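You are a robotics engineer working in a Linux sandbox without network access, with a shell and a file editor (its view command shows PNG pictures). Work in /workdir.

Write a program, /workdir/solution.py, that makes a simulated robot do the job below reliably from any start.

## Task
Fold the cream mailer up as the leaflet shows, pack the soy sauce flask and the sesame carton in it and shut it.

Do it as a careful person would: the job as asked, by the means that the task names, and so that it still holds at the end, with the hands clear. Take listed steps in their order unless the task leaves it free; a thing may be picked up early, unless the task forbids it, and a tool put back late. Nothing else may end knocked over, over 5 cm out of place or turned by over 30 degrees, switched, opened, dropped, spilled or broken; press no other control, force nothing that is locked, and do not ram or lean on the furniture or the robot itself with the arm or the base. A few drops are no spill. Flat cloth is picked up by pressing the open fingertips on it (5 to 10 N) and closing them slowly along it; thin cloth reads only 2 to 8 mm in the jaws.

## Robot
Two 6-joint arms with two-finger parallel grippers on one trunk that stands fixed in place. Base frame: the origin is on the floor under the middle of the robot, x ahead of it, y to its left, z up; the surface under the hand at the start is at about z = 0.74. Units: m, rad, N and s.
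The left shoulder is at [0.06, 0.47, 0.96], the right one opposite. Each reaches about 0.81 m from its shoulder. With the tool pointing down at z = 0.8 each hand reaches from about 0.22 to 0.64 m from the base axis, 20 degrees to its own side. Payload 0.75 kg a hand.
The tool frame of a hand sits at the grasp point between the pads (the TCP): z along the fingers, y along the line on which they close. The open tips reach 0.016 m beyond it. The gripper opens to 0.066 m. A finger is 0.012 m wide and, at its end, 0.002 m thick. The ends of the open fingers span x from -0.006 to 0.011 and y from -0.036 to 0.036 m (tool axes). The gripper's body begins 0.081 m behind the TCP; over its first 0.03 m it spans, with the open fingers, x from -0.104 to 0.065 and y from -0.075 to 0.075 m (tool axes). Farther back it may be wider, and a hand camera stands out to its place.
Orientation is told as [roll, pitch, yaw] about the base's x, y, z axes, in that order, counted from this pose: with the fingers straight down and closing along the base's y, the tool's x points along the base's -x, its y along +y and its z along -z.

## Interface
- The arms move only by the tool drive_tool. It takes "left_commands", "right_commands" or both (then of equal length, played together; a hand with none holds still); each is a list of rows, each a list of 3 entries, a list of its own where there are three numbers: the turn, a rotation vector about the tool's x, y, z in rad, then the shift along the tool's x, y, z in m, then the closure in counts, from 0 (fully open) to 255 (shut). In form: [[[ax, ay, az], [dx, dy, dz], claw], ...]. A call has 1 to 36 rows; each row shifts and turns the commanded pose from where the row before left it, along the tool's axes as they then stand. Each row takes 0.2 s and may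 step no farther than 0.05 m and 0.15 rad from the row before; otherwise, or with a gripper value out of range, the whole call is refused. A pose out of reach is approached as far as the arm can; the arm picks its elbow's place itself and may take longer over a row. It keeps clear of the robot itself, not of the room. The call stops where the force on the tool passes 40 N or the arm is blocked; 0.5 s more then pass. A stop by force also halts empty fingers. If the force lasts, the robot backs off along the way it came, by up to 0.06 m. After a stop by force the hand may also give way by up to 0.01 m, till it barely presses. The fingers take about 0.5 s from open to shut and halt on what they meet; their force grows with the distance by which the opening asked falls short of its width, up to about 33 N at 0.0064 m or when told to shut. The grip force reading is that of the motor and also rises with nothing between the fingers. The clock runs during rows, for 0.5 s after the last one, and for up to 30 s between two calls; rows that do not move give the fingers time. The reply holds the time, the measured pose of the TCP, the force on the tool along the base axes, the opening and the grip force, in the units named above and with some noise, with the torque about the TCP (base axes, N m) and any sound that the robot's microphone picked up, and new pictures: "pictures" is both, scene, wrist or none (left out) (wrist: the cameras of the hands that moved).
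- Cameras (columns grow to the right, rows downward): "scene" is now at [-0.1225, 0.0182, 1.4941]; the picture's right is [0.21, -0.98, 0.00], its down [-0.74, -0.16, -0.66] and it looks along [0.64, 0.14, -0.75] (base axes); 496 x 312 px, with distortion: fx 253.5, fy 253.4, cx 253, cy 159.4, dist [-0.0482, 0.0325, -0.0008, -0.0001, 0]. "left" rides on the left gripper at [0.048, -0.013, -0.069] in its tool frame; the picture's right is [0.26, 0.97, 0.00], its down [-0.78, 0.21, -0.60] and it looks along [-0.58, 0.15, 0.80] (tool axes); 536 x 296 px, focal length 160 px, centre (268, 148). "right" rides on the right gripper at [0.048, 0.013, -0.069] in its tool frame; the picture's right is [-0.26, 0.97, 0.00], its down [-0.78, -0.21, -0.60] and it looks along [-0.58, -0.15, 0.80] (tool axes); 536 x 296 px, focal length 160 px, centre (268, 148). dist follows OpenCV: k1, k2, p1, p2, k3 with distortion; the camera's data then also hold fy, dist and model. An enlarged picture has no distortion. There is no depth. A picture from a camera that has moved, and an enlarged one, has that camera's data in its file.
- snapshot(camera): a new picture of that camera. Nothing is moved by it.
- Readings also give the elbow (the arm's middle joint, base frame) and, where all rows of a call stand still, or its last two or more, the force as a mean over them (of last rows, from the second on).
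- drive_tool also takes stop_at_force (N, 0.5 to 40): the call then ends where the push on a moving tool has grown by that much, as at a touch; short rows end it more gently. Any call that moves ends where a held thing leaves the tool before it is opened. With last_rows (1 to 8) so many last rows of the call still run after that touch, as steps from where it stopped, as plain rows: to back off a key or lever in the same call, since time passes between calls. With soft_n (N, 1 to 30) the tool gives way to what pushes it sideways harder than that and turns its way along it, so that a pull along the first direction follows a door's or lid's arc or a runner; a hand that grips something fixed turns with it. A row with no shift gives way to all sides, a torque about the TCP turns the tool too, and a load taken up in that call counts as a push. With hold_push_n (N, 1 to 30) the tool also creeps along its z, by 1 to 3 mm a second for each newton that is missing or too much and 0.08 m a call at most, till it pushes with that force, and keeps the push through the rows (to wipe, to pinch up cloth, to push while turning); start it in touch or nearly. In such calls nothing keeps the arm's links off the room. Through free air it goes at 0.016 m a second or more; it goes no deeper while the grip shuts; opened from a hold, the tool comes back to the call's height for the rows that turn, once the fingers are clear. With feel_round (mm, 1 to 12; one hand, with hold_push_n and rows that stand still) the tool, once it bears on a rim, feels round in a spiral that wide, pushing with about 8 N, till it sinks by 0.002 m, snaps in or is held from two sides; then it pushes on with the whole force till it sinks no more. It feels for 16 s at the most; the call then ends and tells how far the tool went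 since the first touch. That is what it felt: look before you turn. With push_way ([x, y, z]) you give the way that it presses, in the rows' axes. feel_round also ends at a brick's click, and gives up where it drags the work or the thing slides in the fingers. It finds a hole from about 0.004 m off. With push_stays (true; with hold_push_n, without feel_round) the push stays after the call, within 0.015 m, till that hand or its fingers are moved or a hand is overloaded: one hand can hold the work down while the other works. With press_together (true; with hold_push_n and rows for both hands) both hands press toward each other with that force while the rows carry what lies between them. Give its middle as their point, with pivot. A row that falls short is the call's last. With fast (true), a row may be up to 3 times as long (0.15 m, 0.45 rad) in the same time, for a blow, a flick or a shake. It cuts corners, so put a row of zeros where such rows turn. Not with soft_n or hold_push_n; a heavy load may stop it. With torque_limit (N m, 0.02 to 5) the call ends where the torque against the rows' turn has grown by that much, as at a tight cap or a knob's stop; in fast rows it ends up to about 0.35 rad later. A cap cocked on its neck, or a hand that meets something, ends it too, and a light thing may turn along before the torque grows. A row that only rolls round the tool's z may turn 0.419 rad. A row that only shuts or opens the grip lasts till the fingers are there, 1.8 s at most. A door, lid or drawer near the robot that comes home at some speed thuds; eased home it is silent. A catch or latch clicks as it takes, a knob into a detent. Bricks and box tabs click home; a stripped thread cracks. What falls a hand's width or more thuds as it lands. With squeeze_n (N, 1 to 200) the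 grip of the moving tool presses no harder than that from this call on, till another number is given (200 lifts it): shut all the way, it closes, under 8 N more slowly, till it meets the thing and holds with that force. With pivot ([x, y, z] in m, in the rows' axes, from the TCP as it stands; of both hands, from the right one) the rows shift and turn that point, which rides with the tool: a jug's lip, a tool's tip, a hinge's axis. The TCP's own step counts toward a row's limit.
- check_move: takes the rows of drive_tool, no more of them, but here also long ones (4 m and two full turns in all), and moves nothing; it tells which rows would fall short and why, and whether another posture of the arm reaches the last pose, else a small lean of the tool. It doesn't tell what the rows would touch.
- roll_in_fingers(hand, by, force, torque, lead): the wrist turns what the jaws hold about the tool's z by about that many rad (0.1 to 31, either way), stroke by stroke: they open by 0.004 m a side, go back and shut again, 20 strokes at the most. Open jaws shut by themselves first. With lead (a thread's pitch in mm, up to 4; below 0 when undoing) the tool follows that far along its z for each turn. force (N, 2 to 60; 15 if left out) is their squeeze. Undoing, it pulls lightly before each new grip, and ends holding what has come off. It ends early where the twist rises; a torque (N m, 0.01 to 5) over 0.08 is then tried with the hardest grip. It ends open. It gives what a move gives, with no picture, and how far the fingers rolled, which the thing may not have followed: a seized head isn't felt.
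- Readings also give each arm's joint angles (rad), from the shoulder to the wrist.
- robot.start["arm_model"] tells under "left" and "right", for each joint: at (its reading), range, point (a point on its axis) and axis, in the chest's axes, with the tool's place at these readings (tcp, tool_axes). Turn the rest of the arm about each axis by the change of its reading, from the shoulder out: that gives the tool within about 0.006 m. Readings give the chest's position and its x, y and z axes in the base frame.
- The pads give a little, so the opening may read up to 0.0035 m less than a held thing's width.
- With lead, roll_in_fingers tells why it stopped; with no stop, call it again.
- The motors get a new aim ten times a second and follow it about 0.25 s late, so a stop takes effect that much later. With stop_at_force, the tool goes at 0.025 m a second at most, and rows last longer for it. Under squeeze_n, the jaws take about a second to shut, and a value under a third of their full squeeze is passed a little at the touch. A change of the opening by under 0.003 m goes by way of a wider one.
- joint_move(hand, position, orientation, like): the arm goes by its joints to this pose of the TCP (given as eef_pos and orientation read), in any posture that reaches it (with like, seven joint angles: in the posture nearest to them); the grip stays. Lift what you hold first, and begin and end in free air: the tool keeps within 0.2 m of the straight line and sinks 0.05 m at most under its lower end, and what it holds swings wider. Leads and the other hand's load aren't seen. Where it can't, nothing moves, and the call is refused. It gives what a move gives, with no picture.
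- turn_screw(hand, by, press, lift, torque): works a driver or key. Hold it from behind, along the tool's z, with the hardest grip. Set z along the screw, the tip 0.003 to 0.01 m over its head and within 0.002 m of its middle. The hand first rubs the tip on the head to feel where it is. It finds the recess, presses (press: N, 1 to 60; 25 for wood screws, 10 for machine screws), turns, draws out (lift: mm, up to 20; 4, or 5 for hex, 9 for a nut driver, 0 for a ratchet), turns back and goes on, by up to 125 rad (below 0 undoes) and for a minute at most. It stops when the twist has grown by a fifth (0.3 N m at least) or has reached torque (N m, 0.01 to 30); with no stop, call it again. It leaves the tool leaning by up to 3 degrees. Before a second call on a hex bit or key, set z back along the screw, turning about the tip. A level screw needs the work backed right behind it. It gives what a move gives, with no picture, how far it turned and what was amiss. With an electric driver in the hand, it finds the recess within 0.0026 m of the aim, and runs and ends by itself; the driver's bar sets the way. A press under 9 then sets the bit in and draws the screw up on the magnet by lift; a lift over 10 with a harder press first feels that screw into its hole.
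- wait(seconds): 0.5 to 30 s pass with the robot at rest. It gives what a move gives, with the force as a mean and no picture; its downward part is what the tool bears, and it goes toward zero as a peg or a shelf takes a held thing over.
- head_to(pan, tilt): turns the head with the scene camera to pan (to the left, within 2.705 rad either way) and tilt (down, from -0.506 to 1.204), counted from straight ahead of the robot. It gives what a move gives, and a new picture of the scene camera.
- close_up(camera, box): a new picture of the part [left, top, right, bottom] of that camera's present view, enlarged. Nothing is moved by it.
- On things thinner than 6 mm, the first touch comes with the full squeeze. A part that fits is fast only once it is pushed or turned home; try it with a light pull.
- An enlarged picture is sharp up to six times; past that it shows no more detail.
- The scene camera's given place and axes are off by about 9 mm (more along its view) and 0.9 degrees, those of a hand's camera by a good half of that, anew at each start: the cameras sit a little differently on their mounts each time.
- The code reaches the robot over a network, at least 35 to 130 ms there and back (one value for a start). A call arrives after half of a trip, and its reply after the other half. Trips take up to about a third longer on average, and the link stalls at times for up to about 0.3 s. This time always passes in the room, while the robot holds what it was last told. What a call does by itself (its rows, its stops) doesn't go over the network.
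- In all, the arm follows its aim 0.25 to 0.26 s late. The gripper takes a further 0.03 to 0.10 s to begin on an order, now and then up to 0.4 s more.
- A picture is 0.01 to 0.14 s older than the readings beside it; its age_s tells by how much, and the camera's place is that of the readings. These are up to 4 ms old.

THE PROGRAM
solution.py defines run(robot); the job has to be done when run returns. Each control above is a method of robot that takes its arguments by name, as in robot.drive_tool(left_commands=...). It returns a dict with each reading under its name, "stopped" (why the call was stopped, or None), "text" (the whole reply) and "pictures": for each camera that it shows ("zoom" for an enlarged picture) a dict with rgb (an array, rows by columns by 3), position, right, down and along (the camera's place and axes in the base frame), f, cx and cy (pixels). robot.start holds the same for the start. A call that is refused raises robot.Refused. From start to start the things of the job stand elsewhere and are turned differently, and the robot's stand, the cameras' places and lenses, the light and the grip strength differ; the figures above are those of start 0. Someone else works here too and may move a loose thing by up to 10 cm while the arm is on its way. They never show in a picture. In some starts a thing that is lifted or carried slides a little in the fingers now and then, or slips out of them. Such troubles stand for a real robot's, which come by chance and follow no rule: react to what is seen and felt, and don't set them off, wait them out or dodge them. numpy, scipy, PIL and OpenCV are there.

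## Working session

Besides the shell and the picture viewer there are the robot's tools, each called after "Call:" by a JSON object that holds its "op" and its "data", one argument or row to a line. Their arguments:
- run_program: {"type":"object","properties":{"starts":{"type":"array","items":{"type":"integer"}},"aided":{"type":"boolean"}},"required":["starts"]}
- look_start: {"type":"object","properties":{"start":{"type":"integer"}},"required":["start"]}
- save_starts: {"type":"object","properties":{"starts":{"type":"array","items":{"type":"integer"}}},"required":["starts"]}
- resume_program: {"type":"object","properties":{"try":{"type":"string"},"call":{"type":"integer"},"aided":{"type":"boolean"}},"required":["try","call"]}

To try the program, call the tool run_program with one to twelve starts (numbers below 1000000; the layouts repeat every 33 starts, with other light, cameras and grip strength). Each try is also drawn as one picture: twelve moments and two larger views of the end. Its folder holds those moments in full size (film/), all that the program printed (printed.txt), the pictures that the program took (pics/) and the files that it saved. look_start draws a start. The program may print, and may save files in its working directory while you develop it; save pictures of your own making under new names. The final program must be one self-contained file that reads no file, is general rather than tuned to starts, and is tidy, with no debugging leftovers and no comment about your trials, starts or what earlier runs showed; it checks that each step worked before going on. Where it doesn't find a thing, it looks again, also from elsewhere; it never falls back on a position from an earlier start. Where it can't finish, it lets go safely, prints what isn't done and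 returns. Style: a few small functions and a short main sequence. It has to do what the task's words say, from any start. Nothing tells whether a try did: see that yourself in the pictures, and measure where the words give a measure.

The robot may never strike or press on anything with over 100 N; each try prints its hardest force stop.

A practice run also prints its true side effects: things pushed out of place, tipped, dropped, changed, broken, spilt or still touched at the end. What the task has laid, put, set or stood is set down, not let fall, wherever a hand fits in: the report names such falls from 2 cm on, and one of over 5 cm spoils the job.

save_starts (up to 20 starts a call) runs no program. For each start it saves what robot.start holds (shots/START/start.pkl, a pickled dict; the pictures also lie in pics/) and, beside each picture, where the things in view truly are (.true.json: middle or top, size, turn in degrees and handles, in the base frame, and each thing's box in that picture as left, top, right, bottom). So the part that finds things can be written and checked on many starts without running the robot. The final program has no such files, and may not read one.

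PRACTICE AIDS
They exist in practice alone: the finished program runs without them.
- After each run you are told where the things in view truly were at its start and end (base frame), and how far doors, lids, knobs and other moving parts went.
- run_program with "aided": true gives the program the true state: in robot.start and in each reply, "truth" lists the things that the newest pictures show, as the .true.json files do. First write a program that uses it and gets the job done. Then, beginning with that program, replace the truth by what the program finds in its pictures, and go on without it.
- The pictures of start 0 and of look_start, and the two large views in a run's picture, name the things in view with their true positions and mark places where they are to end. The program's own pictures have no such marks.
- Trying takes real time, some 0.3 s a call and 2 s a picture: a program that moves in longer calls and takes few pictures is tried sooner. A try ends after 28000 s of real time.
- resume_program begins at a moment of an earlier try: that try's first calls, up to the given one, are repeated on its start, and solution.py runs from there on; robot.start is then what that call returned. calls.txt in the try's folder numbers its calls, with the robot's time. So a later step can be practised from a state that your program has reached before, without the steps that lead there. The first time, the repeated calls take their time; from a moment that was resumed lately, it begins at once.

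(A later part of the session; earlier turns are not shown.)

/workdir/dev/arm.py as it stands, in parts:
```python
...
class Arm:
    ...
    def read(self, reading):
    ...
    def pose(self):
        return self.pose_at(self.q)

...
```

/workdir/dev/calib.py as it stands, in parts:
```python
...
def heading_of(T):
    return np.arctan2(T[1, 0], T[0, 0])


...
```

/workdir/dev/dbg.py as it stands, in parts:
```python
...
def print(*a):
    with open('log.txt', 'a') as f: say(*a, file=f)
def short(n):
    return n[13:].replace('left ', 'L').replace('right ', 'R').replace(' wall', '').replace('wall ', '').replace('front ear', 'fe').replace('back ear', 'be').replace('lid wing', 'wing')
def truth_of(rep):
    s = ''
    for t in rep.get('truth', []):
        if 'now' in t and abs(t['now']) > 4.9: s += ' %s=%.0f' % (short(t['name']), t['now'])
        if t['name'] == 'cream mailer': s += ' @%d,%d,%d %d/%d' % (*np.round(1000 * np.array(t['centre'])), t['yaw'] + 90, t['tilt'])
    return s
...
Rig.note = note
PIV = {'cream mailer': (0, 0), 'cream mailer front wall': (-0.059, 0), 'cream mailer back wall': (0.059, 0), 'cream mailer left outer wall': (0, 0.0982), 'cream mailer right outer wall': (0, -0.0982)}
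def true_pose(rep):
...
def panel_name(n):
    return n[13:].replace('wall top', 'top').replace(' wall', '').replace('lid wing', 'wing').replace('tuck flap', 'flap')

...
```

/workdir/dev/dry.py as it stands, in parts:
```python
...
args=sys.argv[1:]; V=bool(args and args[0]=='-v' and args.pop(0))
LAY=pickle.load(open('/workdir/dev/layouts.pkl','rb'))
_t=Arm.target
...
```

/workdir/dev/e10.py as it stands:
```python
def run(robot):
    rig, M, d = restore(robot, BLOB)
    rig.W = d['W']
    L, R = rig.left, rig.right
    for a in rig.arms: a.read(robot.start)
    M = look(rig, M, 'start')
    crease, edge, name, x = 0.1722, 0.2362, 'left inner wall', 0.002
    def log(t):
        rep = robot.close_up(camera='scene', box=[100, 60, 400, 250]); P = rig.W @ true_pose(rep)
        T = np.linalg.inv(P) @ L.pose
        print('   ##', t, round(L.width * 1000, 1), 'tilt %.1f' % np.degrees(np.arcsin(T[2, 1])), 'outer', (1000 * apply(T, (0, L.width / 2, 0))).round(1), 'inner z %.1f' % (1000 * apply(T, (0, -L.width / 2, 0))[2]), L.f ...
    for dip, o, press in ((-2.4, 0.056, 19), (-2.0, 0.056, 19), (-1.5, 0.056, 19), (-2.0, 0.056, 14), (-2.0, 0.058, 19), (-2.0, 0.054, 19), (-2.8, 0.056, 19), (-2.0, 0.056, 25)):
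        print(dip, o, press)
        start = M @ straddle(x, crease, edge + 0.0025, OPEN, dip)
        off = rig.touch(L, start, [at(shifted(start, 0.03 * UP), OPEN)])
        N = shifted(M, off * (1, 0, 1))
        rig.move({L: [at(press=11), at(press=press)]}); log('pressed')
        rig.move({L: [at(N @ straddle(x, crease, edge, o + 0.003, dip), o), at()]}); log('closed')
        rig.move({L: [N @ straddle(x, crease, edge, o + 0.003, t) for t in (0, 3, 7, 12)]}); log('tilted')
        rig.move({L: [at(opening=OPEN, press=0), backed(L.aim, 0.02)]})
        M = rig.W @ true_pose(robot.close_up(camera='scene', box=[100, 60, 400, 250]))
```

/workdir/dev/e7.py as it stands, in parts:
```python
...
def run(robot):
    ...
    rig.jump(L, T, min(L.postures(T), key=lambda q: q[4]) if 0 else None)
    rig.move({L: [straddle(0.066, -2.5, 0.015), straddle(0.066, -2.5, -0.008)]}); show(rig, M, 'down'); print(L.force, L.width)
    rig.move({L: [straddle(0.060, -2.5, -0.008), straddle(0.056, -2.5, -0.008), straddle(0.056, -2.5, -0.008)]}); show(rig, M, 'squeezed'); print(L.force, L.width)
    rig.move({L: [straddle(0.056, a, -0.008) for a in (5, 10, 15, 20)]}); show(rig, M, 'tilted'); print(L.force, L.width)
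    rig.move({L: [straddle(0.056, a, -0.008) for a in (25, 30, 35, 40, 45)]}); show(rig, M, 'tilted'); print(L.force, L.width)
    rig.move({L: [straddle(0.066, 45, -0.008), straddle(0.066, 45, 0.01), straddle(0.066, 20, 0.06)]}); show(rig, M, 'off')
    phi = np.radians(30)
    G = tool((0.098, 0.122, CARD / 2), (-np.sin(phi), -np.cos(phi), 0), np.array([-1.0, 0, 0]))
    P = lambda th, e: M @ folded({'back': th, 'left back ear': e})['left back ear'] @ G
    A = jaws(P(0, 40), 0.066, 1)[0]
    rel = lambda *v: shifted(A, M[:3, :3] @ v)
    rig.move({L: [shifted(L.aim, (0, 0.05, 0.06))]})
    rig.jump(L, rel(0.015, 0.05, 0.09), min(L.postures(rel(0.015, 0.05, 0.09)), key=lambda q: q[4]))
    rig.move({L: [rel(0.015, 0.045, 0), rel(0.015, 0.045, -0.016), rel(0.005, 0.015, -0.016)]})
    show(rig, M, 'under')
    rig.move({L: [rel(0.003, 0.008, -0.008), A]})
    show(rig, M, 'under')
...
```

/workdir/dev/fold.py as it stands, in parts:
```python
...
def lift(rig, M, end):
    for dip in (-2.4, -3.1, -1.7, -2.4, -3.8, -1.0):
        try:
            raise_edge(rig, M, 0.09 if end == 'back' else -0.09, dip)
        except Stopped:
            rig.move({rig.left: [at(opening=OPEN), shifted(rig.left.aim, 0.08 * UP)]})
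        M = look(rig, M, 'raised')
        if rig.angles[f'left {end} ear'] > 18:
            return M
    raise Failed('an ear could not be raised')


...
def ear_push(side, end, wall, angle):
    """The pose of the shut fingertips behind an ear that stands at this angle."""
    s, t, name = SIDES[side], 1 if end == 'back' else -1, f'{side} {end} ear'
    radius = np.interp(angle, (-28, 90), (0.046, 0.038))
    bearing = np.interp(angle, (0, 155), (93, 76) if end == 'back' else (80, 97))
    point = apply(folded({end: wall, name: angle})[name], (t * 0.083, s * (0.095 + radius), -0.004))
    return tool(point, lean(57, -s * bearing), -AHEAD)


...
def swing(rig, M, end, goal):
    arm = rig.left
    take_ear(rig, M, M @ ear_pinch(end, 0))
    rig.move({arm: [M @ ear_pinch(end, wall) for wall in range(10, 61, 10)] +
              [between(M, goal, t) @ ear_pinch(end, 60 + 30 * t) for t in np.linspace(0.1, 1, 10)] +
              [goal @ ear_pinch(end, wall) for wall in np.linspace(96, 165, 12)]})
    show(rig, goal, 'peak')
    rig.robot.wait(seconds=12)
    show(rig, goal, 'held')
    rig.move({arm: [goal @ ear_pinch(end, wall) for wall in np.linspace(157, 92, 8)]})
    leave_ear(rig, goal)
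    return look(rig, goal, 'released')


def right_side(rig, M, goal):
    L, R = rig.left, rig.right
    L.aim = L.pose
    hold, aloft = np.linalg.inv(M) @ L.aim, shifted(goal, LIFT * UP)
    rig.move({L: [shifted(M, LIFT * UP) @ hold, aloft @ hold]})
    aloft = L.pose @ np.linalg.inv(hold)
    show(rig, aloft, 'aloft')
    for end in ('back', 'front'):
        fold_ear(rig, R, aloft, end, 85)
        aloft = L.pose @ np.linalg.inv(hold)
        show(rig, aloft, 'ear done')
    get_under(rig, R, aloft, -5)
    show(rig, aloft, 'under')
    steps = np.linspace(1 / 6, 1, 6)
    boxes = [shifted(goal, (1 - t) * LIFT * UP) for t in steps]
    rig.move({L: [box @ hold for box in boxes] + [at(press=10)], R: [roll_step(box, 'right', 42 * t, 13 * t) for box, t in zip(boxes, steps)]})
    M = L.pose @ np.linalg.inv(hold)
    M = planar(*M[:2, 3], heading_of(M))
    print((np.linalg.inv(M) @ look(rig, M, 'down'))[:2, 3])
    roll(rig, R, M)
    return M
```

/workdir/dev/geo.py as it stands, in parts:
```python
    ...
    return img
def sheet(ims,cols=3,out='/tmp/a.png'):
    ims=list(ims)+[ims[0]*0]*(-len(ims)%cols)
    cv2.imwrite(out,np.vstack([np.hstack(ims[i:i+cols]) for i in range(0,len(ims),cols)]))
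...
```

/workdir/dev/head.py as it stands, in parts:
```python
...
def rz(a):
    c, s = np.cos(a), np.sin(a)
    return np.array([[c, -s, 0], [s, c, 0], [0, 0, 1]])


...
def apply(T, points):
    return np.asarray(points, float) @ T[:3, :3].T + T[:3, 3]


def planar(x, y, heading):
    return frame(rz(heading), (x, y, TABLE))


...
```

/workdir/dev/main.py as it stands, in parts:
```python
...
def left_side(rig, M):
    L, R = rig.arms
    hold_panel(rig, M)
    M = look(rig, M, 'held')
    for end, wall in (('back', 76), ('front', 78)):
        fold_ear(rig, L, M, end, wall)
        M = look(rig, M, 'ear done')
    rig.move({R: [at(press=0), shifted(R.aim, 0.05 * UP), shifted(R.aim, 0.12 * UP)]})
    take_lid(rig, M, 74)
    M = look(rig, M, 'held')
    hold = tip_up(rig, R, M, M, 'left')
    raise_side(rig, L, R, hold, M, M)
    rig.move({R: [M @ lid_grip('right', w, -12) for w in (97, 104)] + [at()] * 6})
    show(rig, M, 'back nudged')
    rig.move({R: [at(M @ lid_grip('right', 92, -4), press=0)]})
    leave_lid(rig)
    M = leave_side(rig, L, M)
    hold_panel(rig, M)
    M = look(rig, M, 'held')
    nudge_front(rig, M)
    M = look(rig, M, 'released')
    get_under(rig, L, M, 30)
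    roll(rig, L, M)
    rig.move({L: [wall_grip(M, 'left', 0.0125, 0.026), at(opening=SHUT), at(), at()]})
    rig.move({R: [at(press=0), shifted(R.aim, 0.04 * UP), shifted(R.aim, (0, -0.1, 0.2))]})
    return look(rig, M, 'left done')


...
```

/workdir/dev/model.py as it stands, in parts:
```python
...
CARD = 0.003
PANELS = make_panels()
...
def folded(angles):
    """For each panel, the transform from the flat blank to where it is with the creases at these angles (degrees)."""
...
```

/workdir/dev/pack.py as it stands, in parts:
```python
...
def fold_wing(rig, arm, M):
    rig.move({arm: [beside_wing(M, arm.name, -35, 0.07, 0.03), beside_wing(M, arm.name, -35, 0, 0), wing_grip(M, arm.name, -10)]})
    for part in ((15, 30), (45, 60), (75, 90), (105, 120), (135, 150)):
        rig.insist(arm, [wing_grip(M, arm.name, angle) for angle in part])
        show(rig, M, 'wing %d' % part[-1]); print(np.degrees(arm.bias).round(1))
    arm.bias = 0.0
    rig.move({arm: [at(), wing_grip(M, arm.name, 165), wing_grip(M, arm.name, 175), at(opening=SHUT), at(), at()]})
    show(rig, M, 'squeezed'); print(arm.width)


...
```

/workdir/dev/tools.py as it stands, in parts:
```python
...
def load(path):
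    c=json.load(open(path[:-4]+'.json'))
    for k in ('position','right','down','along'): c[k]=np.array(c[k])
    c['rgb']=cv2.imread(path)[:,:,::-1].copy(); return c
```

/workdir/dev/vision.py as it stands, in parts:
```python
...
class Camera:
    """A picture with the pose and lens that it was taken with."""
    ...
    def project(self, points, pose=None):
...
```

```bash
cd /workdir; cat > dev/track.py <<'E'

# ---------------------------------------------------------------- following the mailer as it is folded

def card_map(camera):
    """How much each pixel looks like card rather than wood, and where that can be told (not on the robot or the leaflet)."""
    rgb = camera.rgb.astype(np.float32) + 1
    tint = np.log(rgb[..., 2] / rgb[..., 0])
    tint -= np.percentile(tint, 22)
    wood = np.median(rgb[np.abs(tint) < 0.05][:, 0])
    other = ((rgb[..., 0] < 0.42 * wood) & (tint > 0.25)) | (tint > 0.52)
    other = cv2.morphologyEx(np.uint8(other), cv2.MORPH_OPEN, np.ones((3, 3)))
    other = cv2.dilate(cv2.morphologyEx(other, cv2.MORPH_CLOSE, np.ones((9, 9))), np.ones((5, 5)))
    return np.clip((tint - 0.09) / 0.18, 0, 1), np.float32(other == 0)


def silhouette(camera, M, angles):
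    """The picture's share that the mailer covers in this state."""
    image, frames = np.zeros(2 * camera.size[::-1], np.uint8), folded(angles)
    for name, (_, _, _, outline) in PANELS.items():
        T = M @ frames[name]
        face = CARD * (apply(np.linalg.inv(T), camera.pose[:3, 3])[2] > 0)
        pixels = 2 * camera.project(apply(T, [(*p, face) for p in outline])) + 0.5
        cv2.fillPoly(image, [np.int32(np.round(16 * pixels))], 1, shift=4)
    image = cv2.morphologyEx(image, cv2.MORPH_CLOSE, np.ones((7, 7)))
    return cv2.resize(np.float32(image), None, fx=0.5, fy=0.5, interpolation=cv2.INTER_AREA)


def fit_mailer(camera, M, angles, loose, blurs=(12, 12, 8, 8, 5, 5, 3, 3, 2, 2, 1.5, 1.5)):
    """Adjust the pose and the loose creases till the silhouette matches. Returns them and the misfit, 0 to 1."""
    card, known = card_map(camera)
    start = np.r_[M[:2, 3], heading_of(M), [angles.get(name, 0) for name in loose]]
    steps = np.r_[0.001, 0.001, 0.007, [1.0] * len(loose)]
    prior = np.r_[0, 0, 0, [STIFF] * len(loose)]

    def state(x):
        return planar(*x[:3]), {**angles, **dict(zip(loose, x[3:]))}

    def misses(x, blur):
        return cv2.GaussianBlur((silhouette(camera, *state(x)) - card) * known, (0, 0), blur)[::2, ::2].ravel()

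    x = start
    for blur in blurs:
        miss = misses(x, blur)
        slopes = np.array([misses(x + d, blur) - misses(x - d, blur) for d in np.diag(steps)]) / 2
        weighted = slopes / (1 + (miss / (0.3 if blur < 4 else 1)) ** 2) * blur
        x = x - steps * np.linalg.solve(weighted @ slopes.T + np.diag(prior + 0.02), weighted @ miss + prior * (x - start) / steps)
    model = silhouette(camera, *state(x))
    rim = cv2.morphologyEx(model, cv2.MORPH_GRADIENT, np.ones((15, 15))) * known
    return *state(x), (np.abs(model - card) * rim).sum() / rim.sum()
STIFF = 0.1
E
cat > dev/tv.py <<'E'
import pickle,os,sys,glob,time
for f in 'head model vision arm calib track'.split(): exec(open('/workdir/dev/'+f+'.py').read())
np.set_printoptions(precision=1,suppress=True,linewidth=200)
PIV = {'cream mailer': (0, 0), 'cream mailer front wall': (-0.059, 0), 'cream mailer back wall': (0.059, 0), 'cream mailer left outer wall': (0, 0.0982), 'cream mailer right outer wall': (0, -0.0982)}
def true_pose(truth):
    th = {t['name']: t for t in truth}
    a = np.array([PIV[n] for n in PIV if n in th]); b = np.array([th[n].get('pivot', th[n]['centre'])[:2] for n in PIV if n in th])
    a0, b0 = a - a.mean(0), b - b.mean(0)
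    h = np.arctan2((a0[:, 0] * b0[:, 1] - a0[:, 1] * b0[:, 0]).sum(), (a0 * b0).sum())
    if len(a) < 3: h = np.radians(th['cream mailer']['yaw'] + 90)
    return planar(*(b.mean(0) - rz(h)[:2, :2] @ a.mean(0)), h)
def panel_name(n):
    return n[13:].replace('wall top', 'top').replace(' wall', '').replace('lid wing', 'wing').replace('tuck flap', 'flap')
def cam_of(e):
    c=Camera.__new__(Camera); c.__dict__.update(e['cam']); return c
def true_angles(e): return {panel_name(t['name']):t['now'] for t in e['truth'] if 'now' in t}
def picture(cam,M,ang,label=''):
    img=cam.rgb[...,::-1].copy(); s=silhouette(cam,M,ang); card,known=card_map(cam)
    d=(s-card)*known
    img[d>0.5]=(0,0,255); img[d<-0.5]=(255,0,0); img[known==0]=img[known==0]//2+np.uint8((0,60,0))
    cv2.putText(img,label,(3,14),0,0.5,(0,255,255),1); return img
def sheet(ims,cols=3,out='/tmp/a.png'):
    ims=list(ims)+[ims[0]*0]*(-len(ims)%cols)
    cv2.imwrite(out,np.vstack([np.hstack(ims[i:i+cols]) for i in range(0,len(ims),cols)]))
def states(L):
    "yield (entry, nominal angles, loose)"
    a={}; n=0; prev=''
    for i,e in enumerate(L):
        lab=e['label']; use=lab in('over','raised','carried','released','held','ear done','let go','left done','open','packed','flap','wings','pinned','shut','end')
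        if lab=='held' and prev=='peak': use=False
        if lab=='raised': a['left front ear' if 'back' in a else 'left back ear']=24
        if lab=='released' and prev=='held':
            end='front' if 'back' in a else 'back'; a.update({end:86,f'left {end} ear':2,f'right {end} ear':-11})
            if end=='front': a['back']=80
        if lab=='ear done':
            side='right' if 'left inner' in a else 'left'; end=prev.split()[0]; a[f'{side} {end} ear']=90
            if side=='left': a[end]=74
            else: use=False
        if lab=='lid' and 'left inner' not in a: a['back']=80
        if lab=='let go':
            if prev=='back nudged': a.update({'back':86,'front':80,'left outer':47})
            else: use=False
        if lab=='nudged': a['front']=87
        if lab=='left done': a.update({'left outer':90,'left top':83,'left inner':97})
        if lab=='open': a.update({'right outer':90,'right top':83,'right inner':97})
        if lab=='squeezed' and 'right wing' not in a: a['right wing']=172
        if lab=='flap': a['flap']=62
        if lab=='wings': a.update({'left wing':102,'right wing':102})
        if lab=='shut': a.update({'lid':90,'flap':90,'back':90})
        prev=lab
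        if use:
            loose=[k for k in a if k.split()[-1] in('ear','wing','front','back','flap','lid') and not (k.endswith('ear') and k.split()[0]+' inner' in a)]
            if 'back' in a and 'lid' not in a: loose.append('lid')
            if a.get('left outer')==47: loose.append('left outer')
            yield i,e,dict(a),loose
E
cat > /tmp/t.py <<'E'
exec(open('/workdir/dev/tv.py').read())
L=pickle.load(open('/workdir/runs/056_start8/log.pkl','rb')); ims=[]
for i,e,a,loose in states(L):
    cam=cam_of(e); T=e['W']@true_pose(e['truth']); t=time.time()
    M,ang,mis=fit_mailer(cam,e['M'],a,loose)
    d=np.linalg.inv(T)@M; d0=np.linalg.inv(T)@e['M']; ta=true_angles(e)
    print(i,e['label'].ljust(9),'from',d0[:2,3]*1000,'%.1f'%np.degrees(heading_of(d0)),'err',d[:2,3]*1000,'%.1f'%np.degrees(heading_of(d)),'mis %.2f'%mis,' '.join('%s:%.0f'%(''.join(w[0] for w in k.split()),ang[k]-ta[k]) for k in loose if k in ta),'%.1fs'%(time.time()-t))
    if i in (5,10,11,17,21,27,35,47,61,73,80,93): ims.append(picture(cam,M,ang,str(i)))
sheet(ims)
E
python3 /tmp/t.py
```

```text
4 over      from [0. 0.] 0.0 err [-0.  -0.1] -0.0 mis 0.04  0.6s
5 raised    from [-0.2  2.3] -0.3 err [ 0.3 -0.3] -0.0 mis 0.04 lbe:-2 0.8s
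10 released  from [4.5 0.7] 4.1 err [-0.4  0.2] -0.1 mis 0.09 lbe:-2 b:2 rbe:-2 l:-4 1.5s
11 raised    from [-1.4  1.4] -1.7 err [-0.8 -0.5] 0.3 mis 0.09 lbe:-2 b:1 lfe:-1 l:-4 1.5s
16 released  from [-7.3  3.8] -4.5 err [ 8.6 -0.4] -0.0 mis 0.21 lbe:-1 b:8 lfe:-1 f:0 rfe:4 l:-8 1.9s
17 held      from [-0.3 -0.2] -0.1 err [ 7.8 -0.5] -0.0 mis 0.22 lbe:0 rbe:3 lfe:-1 rfe:7 1.8s
19 ear done  from [-0.3 -0. ] 0.3 err [ 6.6 -1.1] 0.4 mis 0.21 lbe:-3 rbe:3 lfe:-1 rfe:7 1.7s
21 ear done  from [0.3 0. ] -0.3 err [ 4.  -1.2] 0.4 mis 0.17 lbe:-2 rbe:2 lfe:-1 rfe:6 1.8s
23 held      from [-0.2 -0.2] 1.0 err [ 2.6 -0.6] -0.1 mis 0.16 lbe:-2 b:3 rbe:1 lfe:-1 l:-4 1.9s
27 let go    from [10.   2.4] 0.8 err [ 7.9 -0.6] -0.1 mis 0.17 lbe:-1 rbe:2 lfe:-1 l:-8 lo:-6 1.9s
28 held      from [-0.1 -1.4] 0.3 err [13.2 -0.5] 0.4 mis 0.20 lbe:0 rbe:4 lfe:-1 rfe:1 lo:-10 1.9s
30 released  from [-1.1  0.2] -0.0 err [17.7  0.4] -0.2 mis 0.26 rbe:4 lfe:-1 f:-0 rfe:1 lo:-12 1.8s
35 left done from [-1.4  1.1] -0.0 err [26.6  3.7] -6.1 mis 0.28 b:7 f:2 rfe:5 l:-10 1.6s
47 open      from [4.5 1.5] 0.7 err [ 5.7 -0. ] 0.0 mis 0.07  1.2s
54 packed    from [-1.9  2. ] -2.2 err [ 5.6 -0.1] -0.1 mis 0.07 b:5 f:0 l:-6 1.2s
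61 packed    from [-1.4  0.2] -0.3 err [ 4.8 -0.1] 0.3 mis 0.07 b:5 f:1 l:-6 1.1s
63 held      from [0.2 0.2] -0.2 err [4.8 0.1] -0.0 mis 0.06 b:3 l:-5 1.2s
70 held      from [ 0.2 -0.2] 0.6 err [ 5.5 -0.5] 0.5 mis 0.10 b:4 rw:0 l:-4 1.2s
73 flap      from [-3.9 -1. ] 0.7 err [ 5.2 -0.2] -0.4 mis 0.11 b:3 f:1 rw:0 f:-2 l:-1 1.5s
80 wings     from [-0.1  3.1] -0.1 err [ 5.1 -0.3] 0.1 mis 0.13 rw:-2 f:-1 lw:8 l:2 1.4s
81 pinned    from [-0.1  0. ] 0.1 err [5.  0.2] -0.4 mis 0.13 b:2 f:1 rw:-2 lw:8 l:0 1.4s
82 pinned    from [-0.1  0. ] 0.1 err [5.  0.2] -0.1 mis 0.13 b:1 f:1 rw:-1 lw:8 l:2 1.4s
92 shut      from [ 4.5 -6. ] -1.1 err [4.6 0.3] 0.3 mis 0.12 f:2 rw:-1 f:2 lw:8 l:-1 1.6s
93 end       from [ 0.1 -0.2] -0.2 err [ 5.1 -0.1] -0.3 mis 0.11 b:3 f:1 f:2 lw:8 l:-1 1.4s
```

View /tmp/a.png

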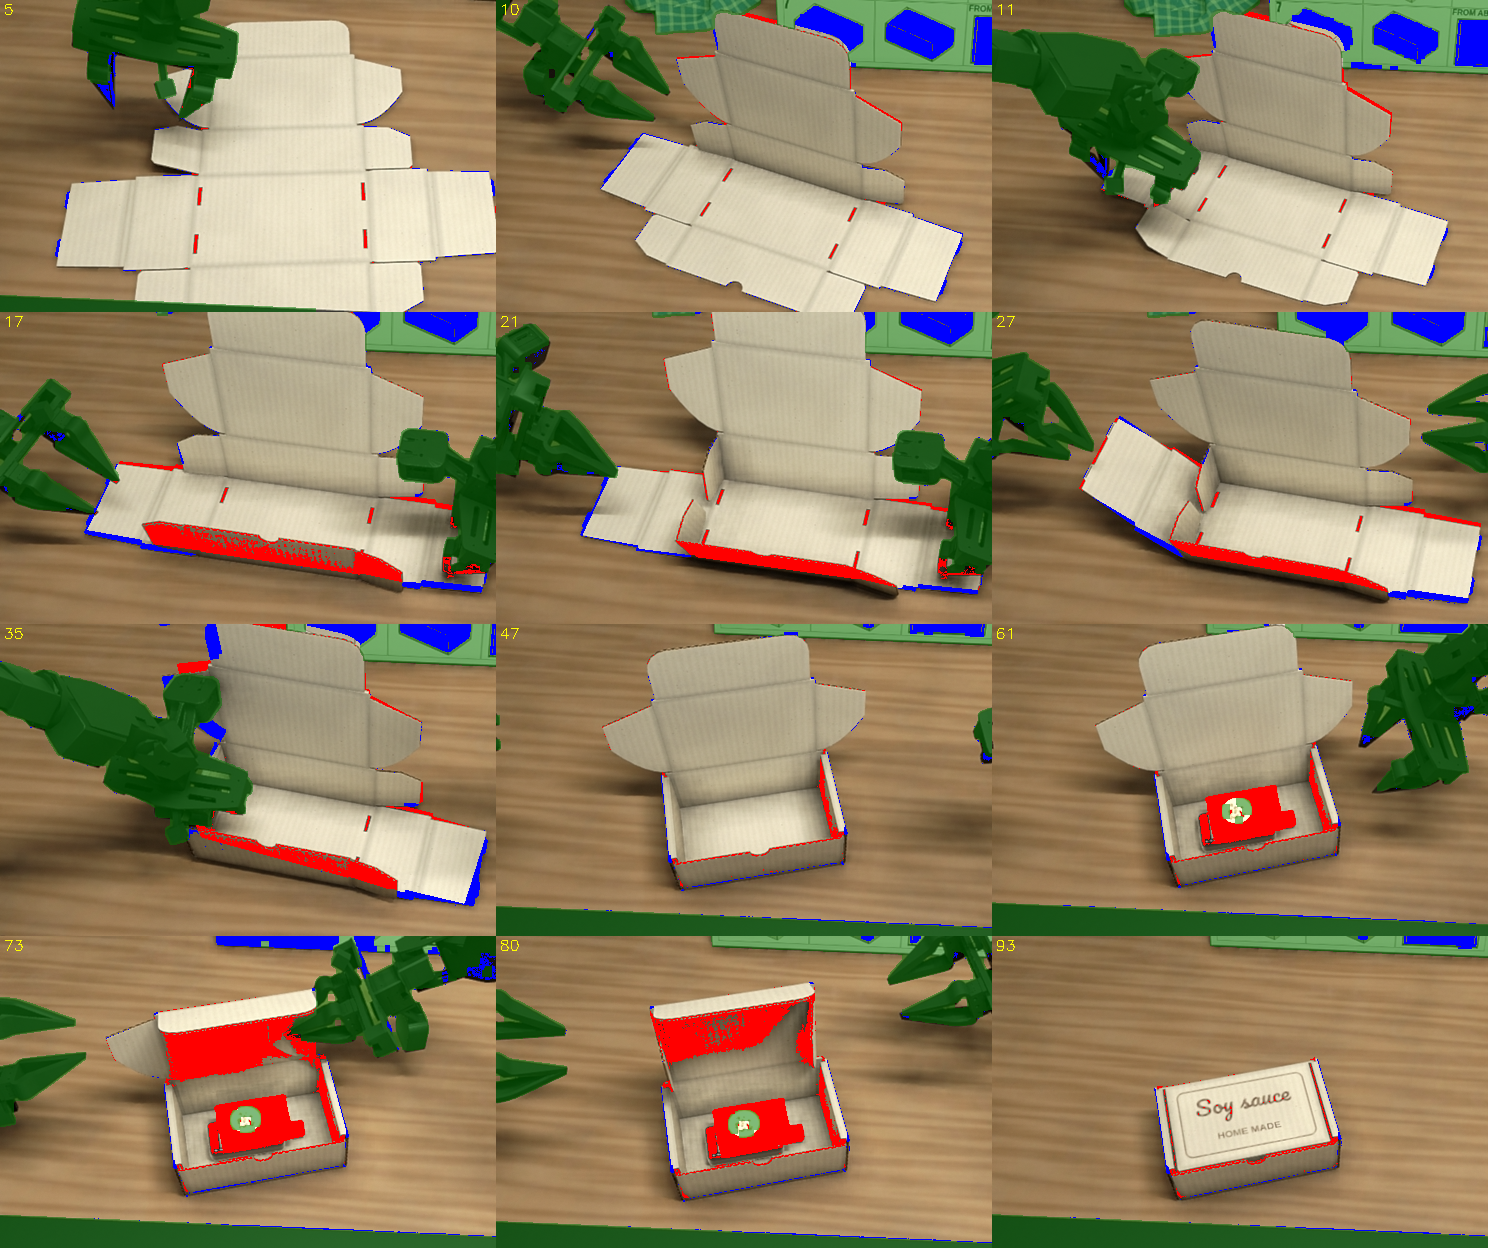

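```bash
cd /workdir; ls; ls dev; cat build.sh; wc -l dev/*.py
```

```text
build.sh
dev
mont.py
p.sh
pics
runs
shots
solution.py
start0
v.py
aided_056.py
an2.py
arm.py
base.py
blob.py
calib.py
dbg.py
dry.py
e1.py
e10.py
e11.py
e12.py
e13.py
e14.py
e15.py
e16.py
e17.py
e18.py
e19.py
e2.py
e20.py
e21.py
e3.py
e4.py
e5.py
e6.py
e7.py
e8.py
e9.py
fit0.py
fold.py
geo.py
head.py
layouts.pkl
lib.py
main.py
maps.py
model.py
pack.py
plan.py
state.py
state0.py
state_034_100.py
state_040_122.py
state_043_121.py
state_044.py
state_049_196.py
state_053_wings.py
tools.py
track.py
tv.py
vision.py
w1.py
#!/bin/bash
cd /workdir/dev; cat head.py model.py vision.py arm.py calib.py "$@" > ../solution.py
  1205 dev/aided_056.py
    48 dev/an2.py
   220 dev/arm.py
    37 dev/base.py
     3 dev/blob.py
   103 dev/calib.py
    99 dev/dbg.py
    61 dev/dry.py
    37 dev/e1.py
    21 dev/e10.py
    29 dev/e11.py
    28 dev/e12.py
    23 dev/e13.py
    21 dev/e14.py
    39 dev/e15.py
    11 dev/e16.py
    10 dev/e17.py
    25 dev/e18.py
    22 dev/e19.py
    15 dev/e2.py
    35 dev/e20.py
    12 dev/e21.py
    19 dev/e3.py
     3 dev/e4.py
    20 dev/e5.py
    21 dev/e6.py
    40 dev/e7.py
    19 dev/e8.py
    28 dev/e9.py
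    41 dev/fit0.py
   253 dev/fold.py
    62 dev/geo.py
    91 dev/head.py
     3 dev/lib.py
    97 dev/main.py
    25 dev/maps.py
    73 dev/model.py
   123 dev/pack.py
    56 dev/plan.py
     1 dev/state.py
     1 dev/state0.py
     1 dev/state_034_100.py
     1 dev/state_040_122.py
     1 dev/state_043_121.py
     1 dev/state_044.py
     1 dev/state_049_196.py
     1 dev/state_053_wings.py
     5 dev/tools.py
    50 dev/track.py
    55 dev/tv.py
    90 dev/vision.py
    23 dev/w1.py
  3309 total
```

```bash
cd /workdir; cat dev/head.py dev/model.py dev/vision.py
```

```text
import itertools
import re

import cv2
import numpy as np
from scipy.optimize import least_squares
from scipy.spatial.transform import Rotation

TABLE = 0.74
UP = np.array([0.0, 0.0, 1.0])
DOWN = np.diag([-1.0, 1.0, -1.0])
SIDES = {'left': 1, 'right': -1}


class Failed(Exception):
    """A step did not work and cannot be mended."""


class Stopped(Failed):
    """An arm met more resistance than it may."""


# ---------------------------------------------------------------- geometry

def unit(v):
    v = np.asarray(v, float)
    return v / np.linalg.norm(v)


def turn(rotvec):
    return cv2.Rodrigues(np.asarray(rotvec, float))[0]


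def rotvec(R):
    return Rotation.from_matrix(R).as_rotvec()


def rx(a):
    c, s = np.cos(a), np.sin(a)
    return np.array([[1, 0, 0], [0, c, -s], [0, s, c]])


def ry(a):
    c, s = np.cos(a), np.sin(a)
    return np.array([[c, 0, s], [0, 1, 0], [-s, 0, c]])


def rz(a):
    c, s = np.cos(a), np.sin(a)
    return np.array([[c, -s, 0], [s, c, 0], [0, 0, 1]])


def frame(R=np.eye(3), p=(0, 0, 0)):
    T = np.eye(4)
    T[:3, :3], T[:3, 3] = R, p
    return T


def apply(T, points):
    return np.asarray(points, float) @ T[:3, :3].T + T[:3, 3]


def planar(x, y, heading):
    return frame(rz(heading), (x, y, TABLE))


def tool(p, along, camera_side):
    """Fingertip pose at p: the fingers point `along`, the hand's camera lies toward `camera_side`."""
    z = unit(along)
    x = unit(camera_side - z * np.dot(camera_side, z))
    return frame(np.column_stack([x, np.cross(z, x), z]), p)


def shifted(T, by):
    return frame(T[:3, :3], T[:3, 3] + by)


def between(A, B, t):
    R = A[:3, :3] @ turn(t * rotvec(A[:3, :3].T @ B[:3, :3]))
    return frame(R, A[:3, 3] + t * (B[:3, 3] - A[:3, 3]))


def gap(A, B):
    return np.linalg.norm(A[:3, 3] - B[:3, 3]), np.linalg.norm(rotvec(A[:3, :3].T @ B[:3, :3]))


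def lean(degrees, toward):
    """A direction that leans this far from straight down, toward the given bearing (degrees)."""
    a, b = np.radians(degrees), np.radians(toward)
    return np.array([np.sin(a) * np.cos(b), np.sin(a) * np.sin(b), -np.cos(a)])


# ---------------------------------------------------------------- the mailer
# Its frame: origin on the table under the floor's middle, x toward the lid, y to the left, z up.

def mirrored(outline):
    return [(x, -y) for x, y in reversed(outline)]


def whole(half):
    return half + mirrored(half)


def make_panels():
    """name: (parent, a point on the crease, the crease's axis, outline in the flat blank)"""
    ear = [(0.0622, 0.095), (0.0622, 0.145), (0.0664, 0.1494), (0.1074, 0.1494), (0.1216, 0.1246), (0.1234, 0.095)]
    panels = {
        'floor': (None, (0, 0), (1, 0), whole([(-0.059, 0.0982), (0.059, 0.0982)])),
        'front': ('floor', (-0.059, 0), (0, 1),
                  whole([(-0.1146, 0.002), (-0.118, 0.008), (-0.1254, 0.011), (-0.1254, 0.095), (-0.059, 0.095)])),
        'back': ('floor', (0.059, 0), (0, -1), whole([(0.059, 0.095), (0.1259, 0.095)])),
        'lid': ('back', (0.1259, 0), (0, -1), whole([(0.1259, 0.087), (0.2406, 0.087)])),
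        'flap': ('lid', (0.2406, 0), (0, -1), whole([(0.2406, 0.0822), (0.2806, 0.0822), (0.2886, 0.0802), (0.295, 0.076),
                                                     (0.2994, 0.0698), (0.3016, 0.0602)])),
    }
    for side, s in SIDES.items():
        for name, parent, y, outline in (
            ('front ear', 'front', 0.095, [(-x, y) for x, y in reversed(ear)]),
            ('back ear', 'back', 0.095, ear),
            ('outer', 'floor', 0.0982, [(-0.0595, 0.0982), (-0.0603, 0.1653), (0.0603, 0.1653), (0.0595, 0.0982)]),
            ('top', side + ' outer', 0.1653, [(-0.0559, 0.1653), (-0.0558, 0.1722), (0.0558, 0.1722), (0.0559, 0.1653)]),
            ('inner', side + ' top', 0.1722, [(-0.0558, 0.1722), (-0.0532, 0.2362), (0.0532, 0.2362), (0.0558, 0.1722)]),
            ('wing', 'lid', 0.087, [(0.1292, 0.087), (0.1306, 0.0966), (0.134, 0.105), (0.141, 0.1154), (0.151, 0.1256),
                                    (0.1674, 0.138), (0.1776, 0.1446), (0.214, 0.1446), (0.2346, 0.087)]),
        ):
            panels[f'{side} {name}'] = parent, (0, s * y), (s, 0), outline if s > 0 else mirrored(outline)
    return panels


def within(outline, point):
    return cv2.pointPolygonTest(np.float32(outline) * 1000, tuple(1000.0 * np.asarray(point)), False) >= 0


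def make_rim(step=0.006):
    """Points on the blank's free edges and slots: (panel, point, outward normal)."""
    slots = [[(x + dx, y + dy) for dx, dy in ((-0.0125, -0.0026), (0.0125, -0.0026), (0.0125, 0.0026), (-0.0125, 0.0026))]
             for x in (-0.031, 0.031) for y in (-0.0916, 0.0916)]
    rim = []
    for name, loop in [(name, panel[3]) for name, panel in PANELS.items()] + [('slot', slot) for slot in slots]:
        loop = np.array(loop)
        for a, b in zip(loop, np.roll(loop, -1, 0)):
            length = np.linalg.norm(b - a)
            normal = np.array([a[1] - b[1], b[0] - a[0]]) / length
            count = int(length / step + 0.3)
            for t in (np.arange(count) + 0.5) / max(count, 1):
                p = a + t * (b - a)
                if name == 'slot' or not any(within(panel[3], p + 0.004 * normal) for panel in PANELS.values()):
                    rim.append(('floor' if name == 'slot' else name, p, normal))
    return rim


CARD = 0.003
PANELS = make_panels()
RIM = make_rim()


def folded(angles):
    """For each panel, the transform from the flat blank to where it is with the creases at these angles (degrees)."""
    frames = {None: np.eye(4)}
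    for name, (parent, point, axis, _) in PANELS.items():
        R, p = turn(np.radians(angles.get(name, 0)) * np.array([*axis, 0])), np.array([*point, CARD / 2])
        frames[name] = frames[parent] @ frame(R, p - R @ p)
    return frames


# ---------------------------------------------------------------- cameras

class Camera:
    """A picture with the pose and lens that it was taken with."""

    def __init__(self, picture, pose=None):
        self.rgb = picture['rgb']
        self.size = np.array(self.rgb.shape[1::-1])
        self.focal = np.array([picture['f'], picture.get('fy', picture['f'])])
        self.centre = np.array([picture['cx'], picture['cy']])
        self.dist = picture.get('dist')
        axes = np.column_stack([picture['right'], picture['down'], picture['along']])
        self.pose = frame(Rotation.from_matrix(axes).as_matrix(), picture['position']) if pose is None else pose

    def project(self, points, pose=None):
        pose = self.pose if pose is None else pose
        d = (np.asarray(points, float) - pose[:3, 3]) @ pose[:3, :3]
        xy = d[..., :2] / np.maximum(d[..., 2:], 0.01)
        if self.dist is not None:
            r2 = np.minimum((xy ** 2).sum(-1, keepdims=True), 3)
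            xy = xy * (1 + self.dist[0] * r2 + self.dist[1] * r2 ** 2)
        return xy * self.focal + self.centre

    def sees(self, pixels, margin=3):
        return np.all((pixels > margin) & (pixels < self.size - 1 - margin), -1)

    def sample(self, pixels):
        return cv2.remap(self.rgb.astype(np.float32), np.float32(pixels), None, cv2.INTER_LINEAR)


def find_edges(camera, pose, points, tangents, outward, reach):
    """Where the card's bright edge lies near each model point: pixels, their normals, and which were found."""
    pixels = camera.project(points, pose)
    along = camera.project(points + 0.001 * tangents, pose) - pixels
    normals = along[:, ::-1] * (-1, 1) / np.maximum(np.linalg.norm(along, axis=1, keepdims=True), 1e-9)
    normals *= np.sign(((camera.project(points + 0.001 * outward, pose) - pixels) * normals).sum(1, keepdims=True))
    steps = np.arange(-reach - 3, reach + 3.01, 0.5)
    colours = camera.sample(pixels[:, None] + steps[None, :, None] * normals[:, None])
    drop = cv2.GaussianBlur(colours[:, :-2, 2] - colours[:, 2:, 2], (5, 1), 1.0)
    k, i = drop[:, 5:-5].argmax(1) + 5, np.arange(len(points))
    before, peak, after = drop[i, k - 1], drop[i, k], drop[i, k + 1]
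    offset = steps[k + 1] + 0.5 * np.clip(0.5 * (before - after) / np.minimum(before - 2 * peak + after, -1e-6), -1, 1)
    found = pixels + offset[:, None] * normals
    beyond = colours[i, np.minimum(k + 7, len(steps) - 1)].max(1)
    return found, normals, (peak > 10) & (beyond > 45) & camera.sees(found)


def flat_rim(T):
    """The flat blank's edge points, their tangents and outward normals, for the mailer pose T."""
    points = apply(T, [(*p, CARD) for _, p, _ in RIM])
    outward = np.array([(*n, 0) for _, _, n in RIM]) @ T[:3, :3].T
    return points, np.cross(UP, outward), outward


def fit_rim(cameras, model, x, spread, reaches):
    """Adjust the parameters x so that the model's edges lie on those in the pictures.

    model(x) gives, for each picture, the camera's pose and the edge points, tangents and normals.
    Returns x and, for each picture, how many points fit."""
    origin = np.array(x, float)
    for reach in reaches:
        found = [find_edges(c, *m, reach) for c, m in zip(cameras, model(x))]

        def misses(x):
            return [((c.project(m[1][ok], m[0]) - pixels[ok]) * normals[ok]).sum(1)
                    for c, m, (pixels, normals, ok) in zip(cameras, model(x), found)]

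        def costs(x):
            miss = np.concatenate(misses(x)) / (reach / 5)
            return np.r_[np.sign(miss) * np.sqrt(np.log1p(miss ** 2)), (x - origin) / spread]

        x = least_squares(costs, x, x_scale=spread, max_nfev=8).x
    return x, [int((np.abs(m) < 0.8).sum()) for m in misses(x)]


def nudged(pose, x):
    return frame(turn(x[3:6]) @ pose[:3, :3], pose[:3, 3] + x[:3])


def locate_camera(camera, mailer):
    """The pose of a hand camera that sees the flat blank, and how many edge points fit it."""
    rim, best = flat_rim(mailer), (0, camera.pose)
    for guess in np.r_[np.zeros((1, 3)), 0.06 * np.eye(3), -0.06 * np.eye(3)]:
        x, (count,) = fit_rim([camera], lambda x: [(nudged(camera.pose, x), *rim)], np.r_[0, 0, 0, guess],
                              np.array([0.01] * 3 + [0.04] * 3), (20, 12, 8, 5, 3, 2))
        if count > best[0]:
            best = count, nudged(camera.pose, x)
    return best
```

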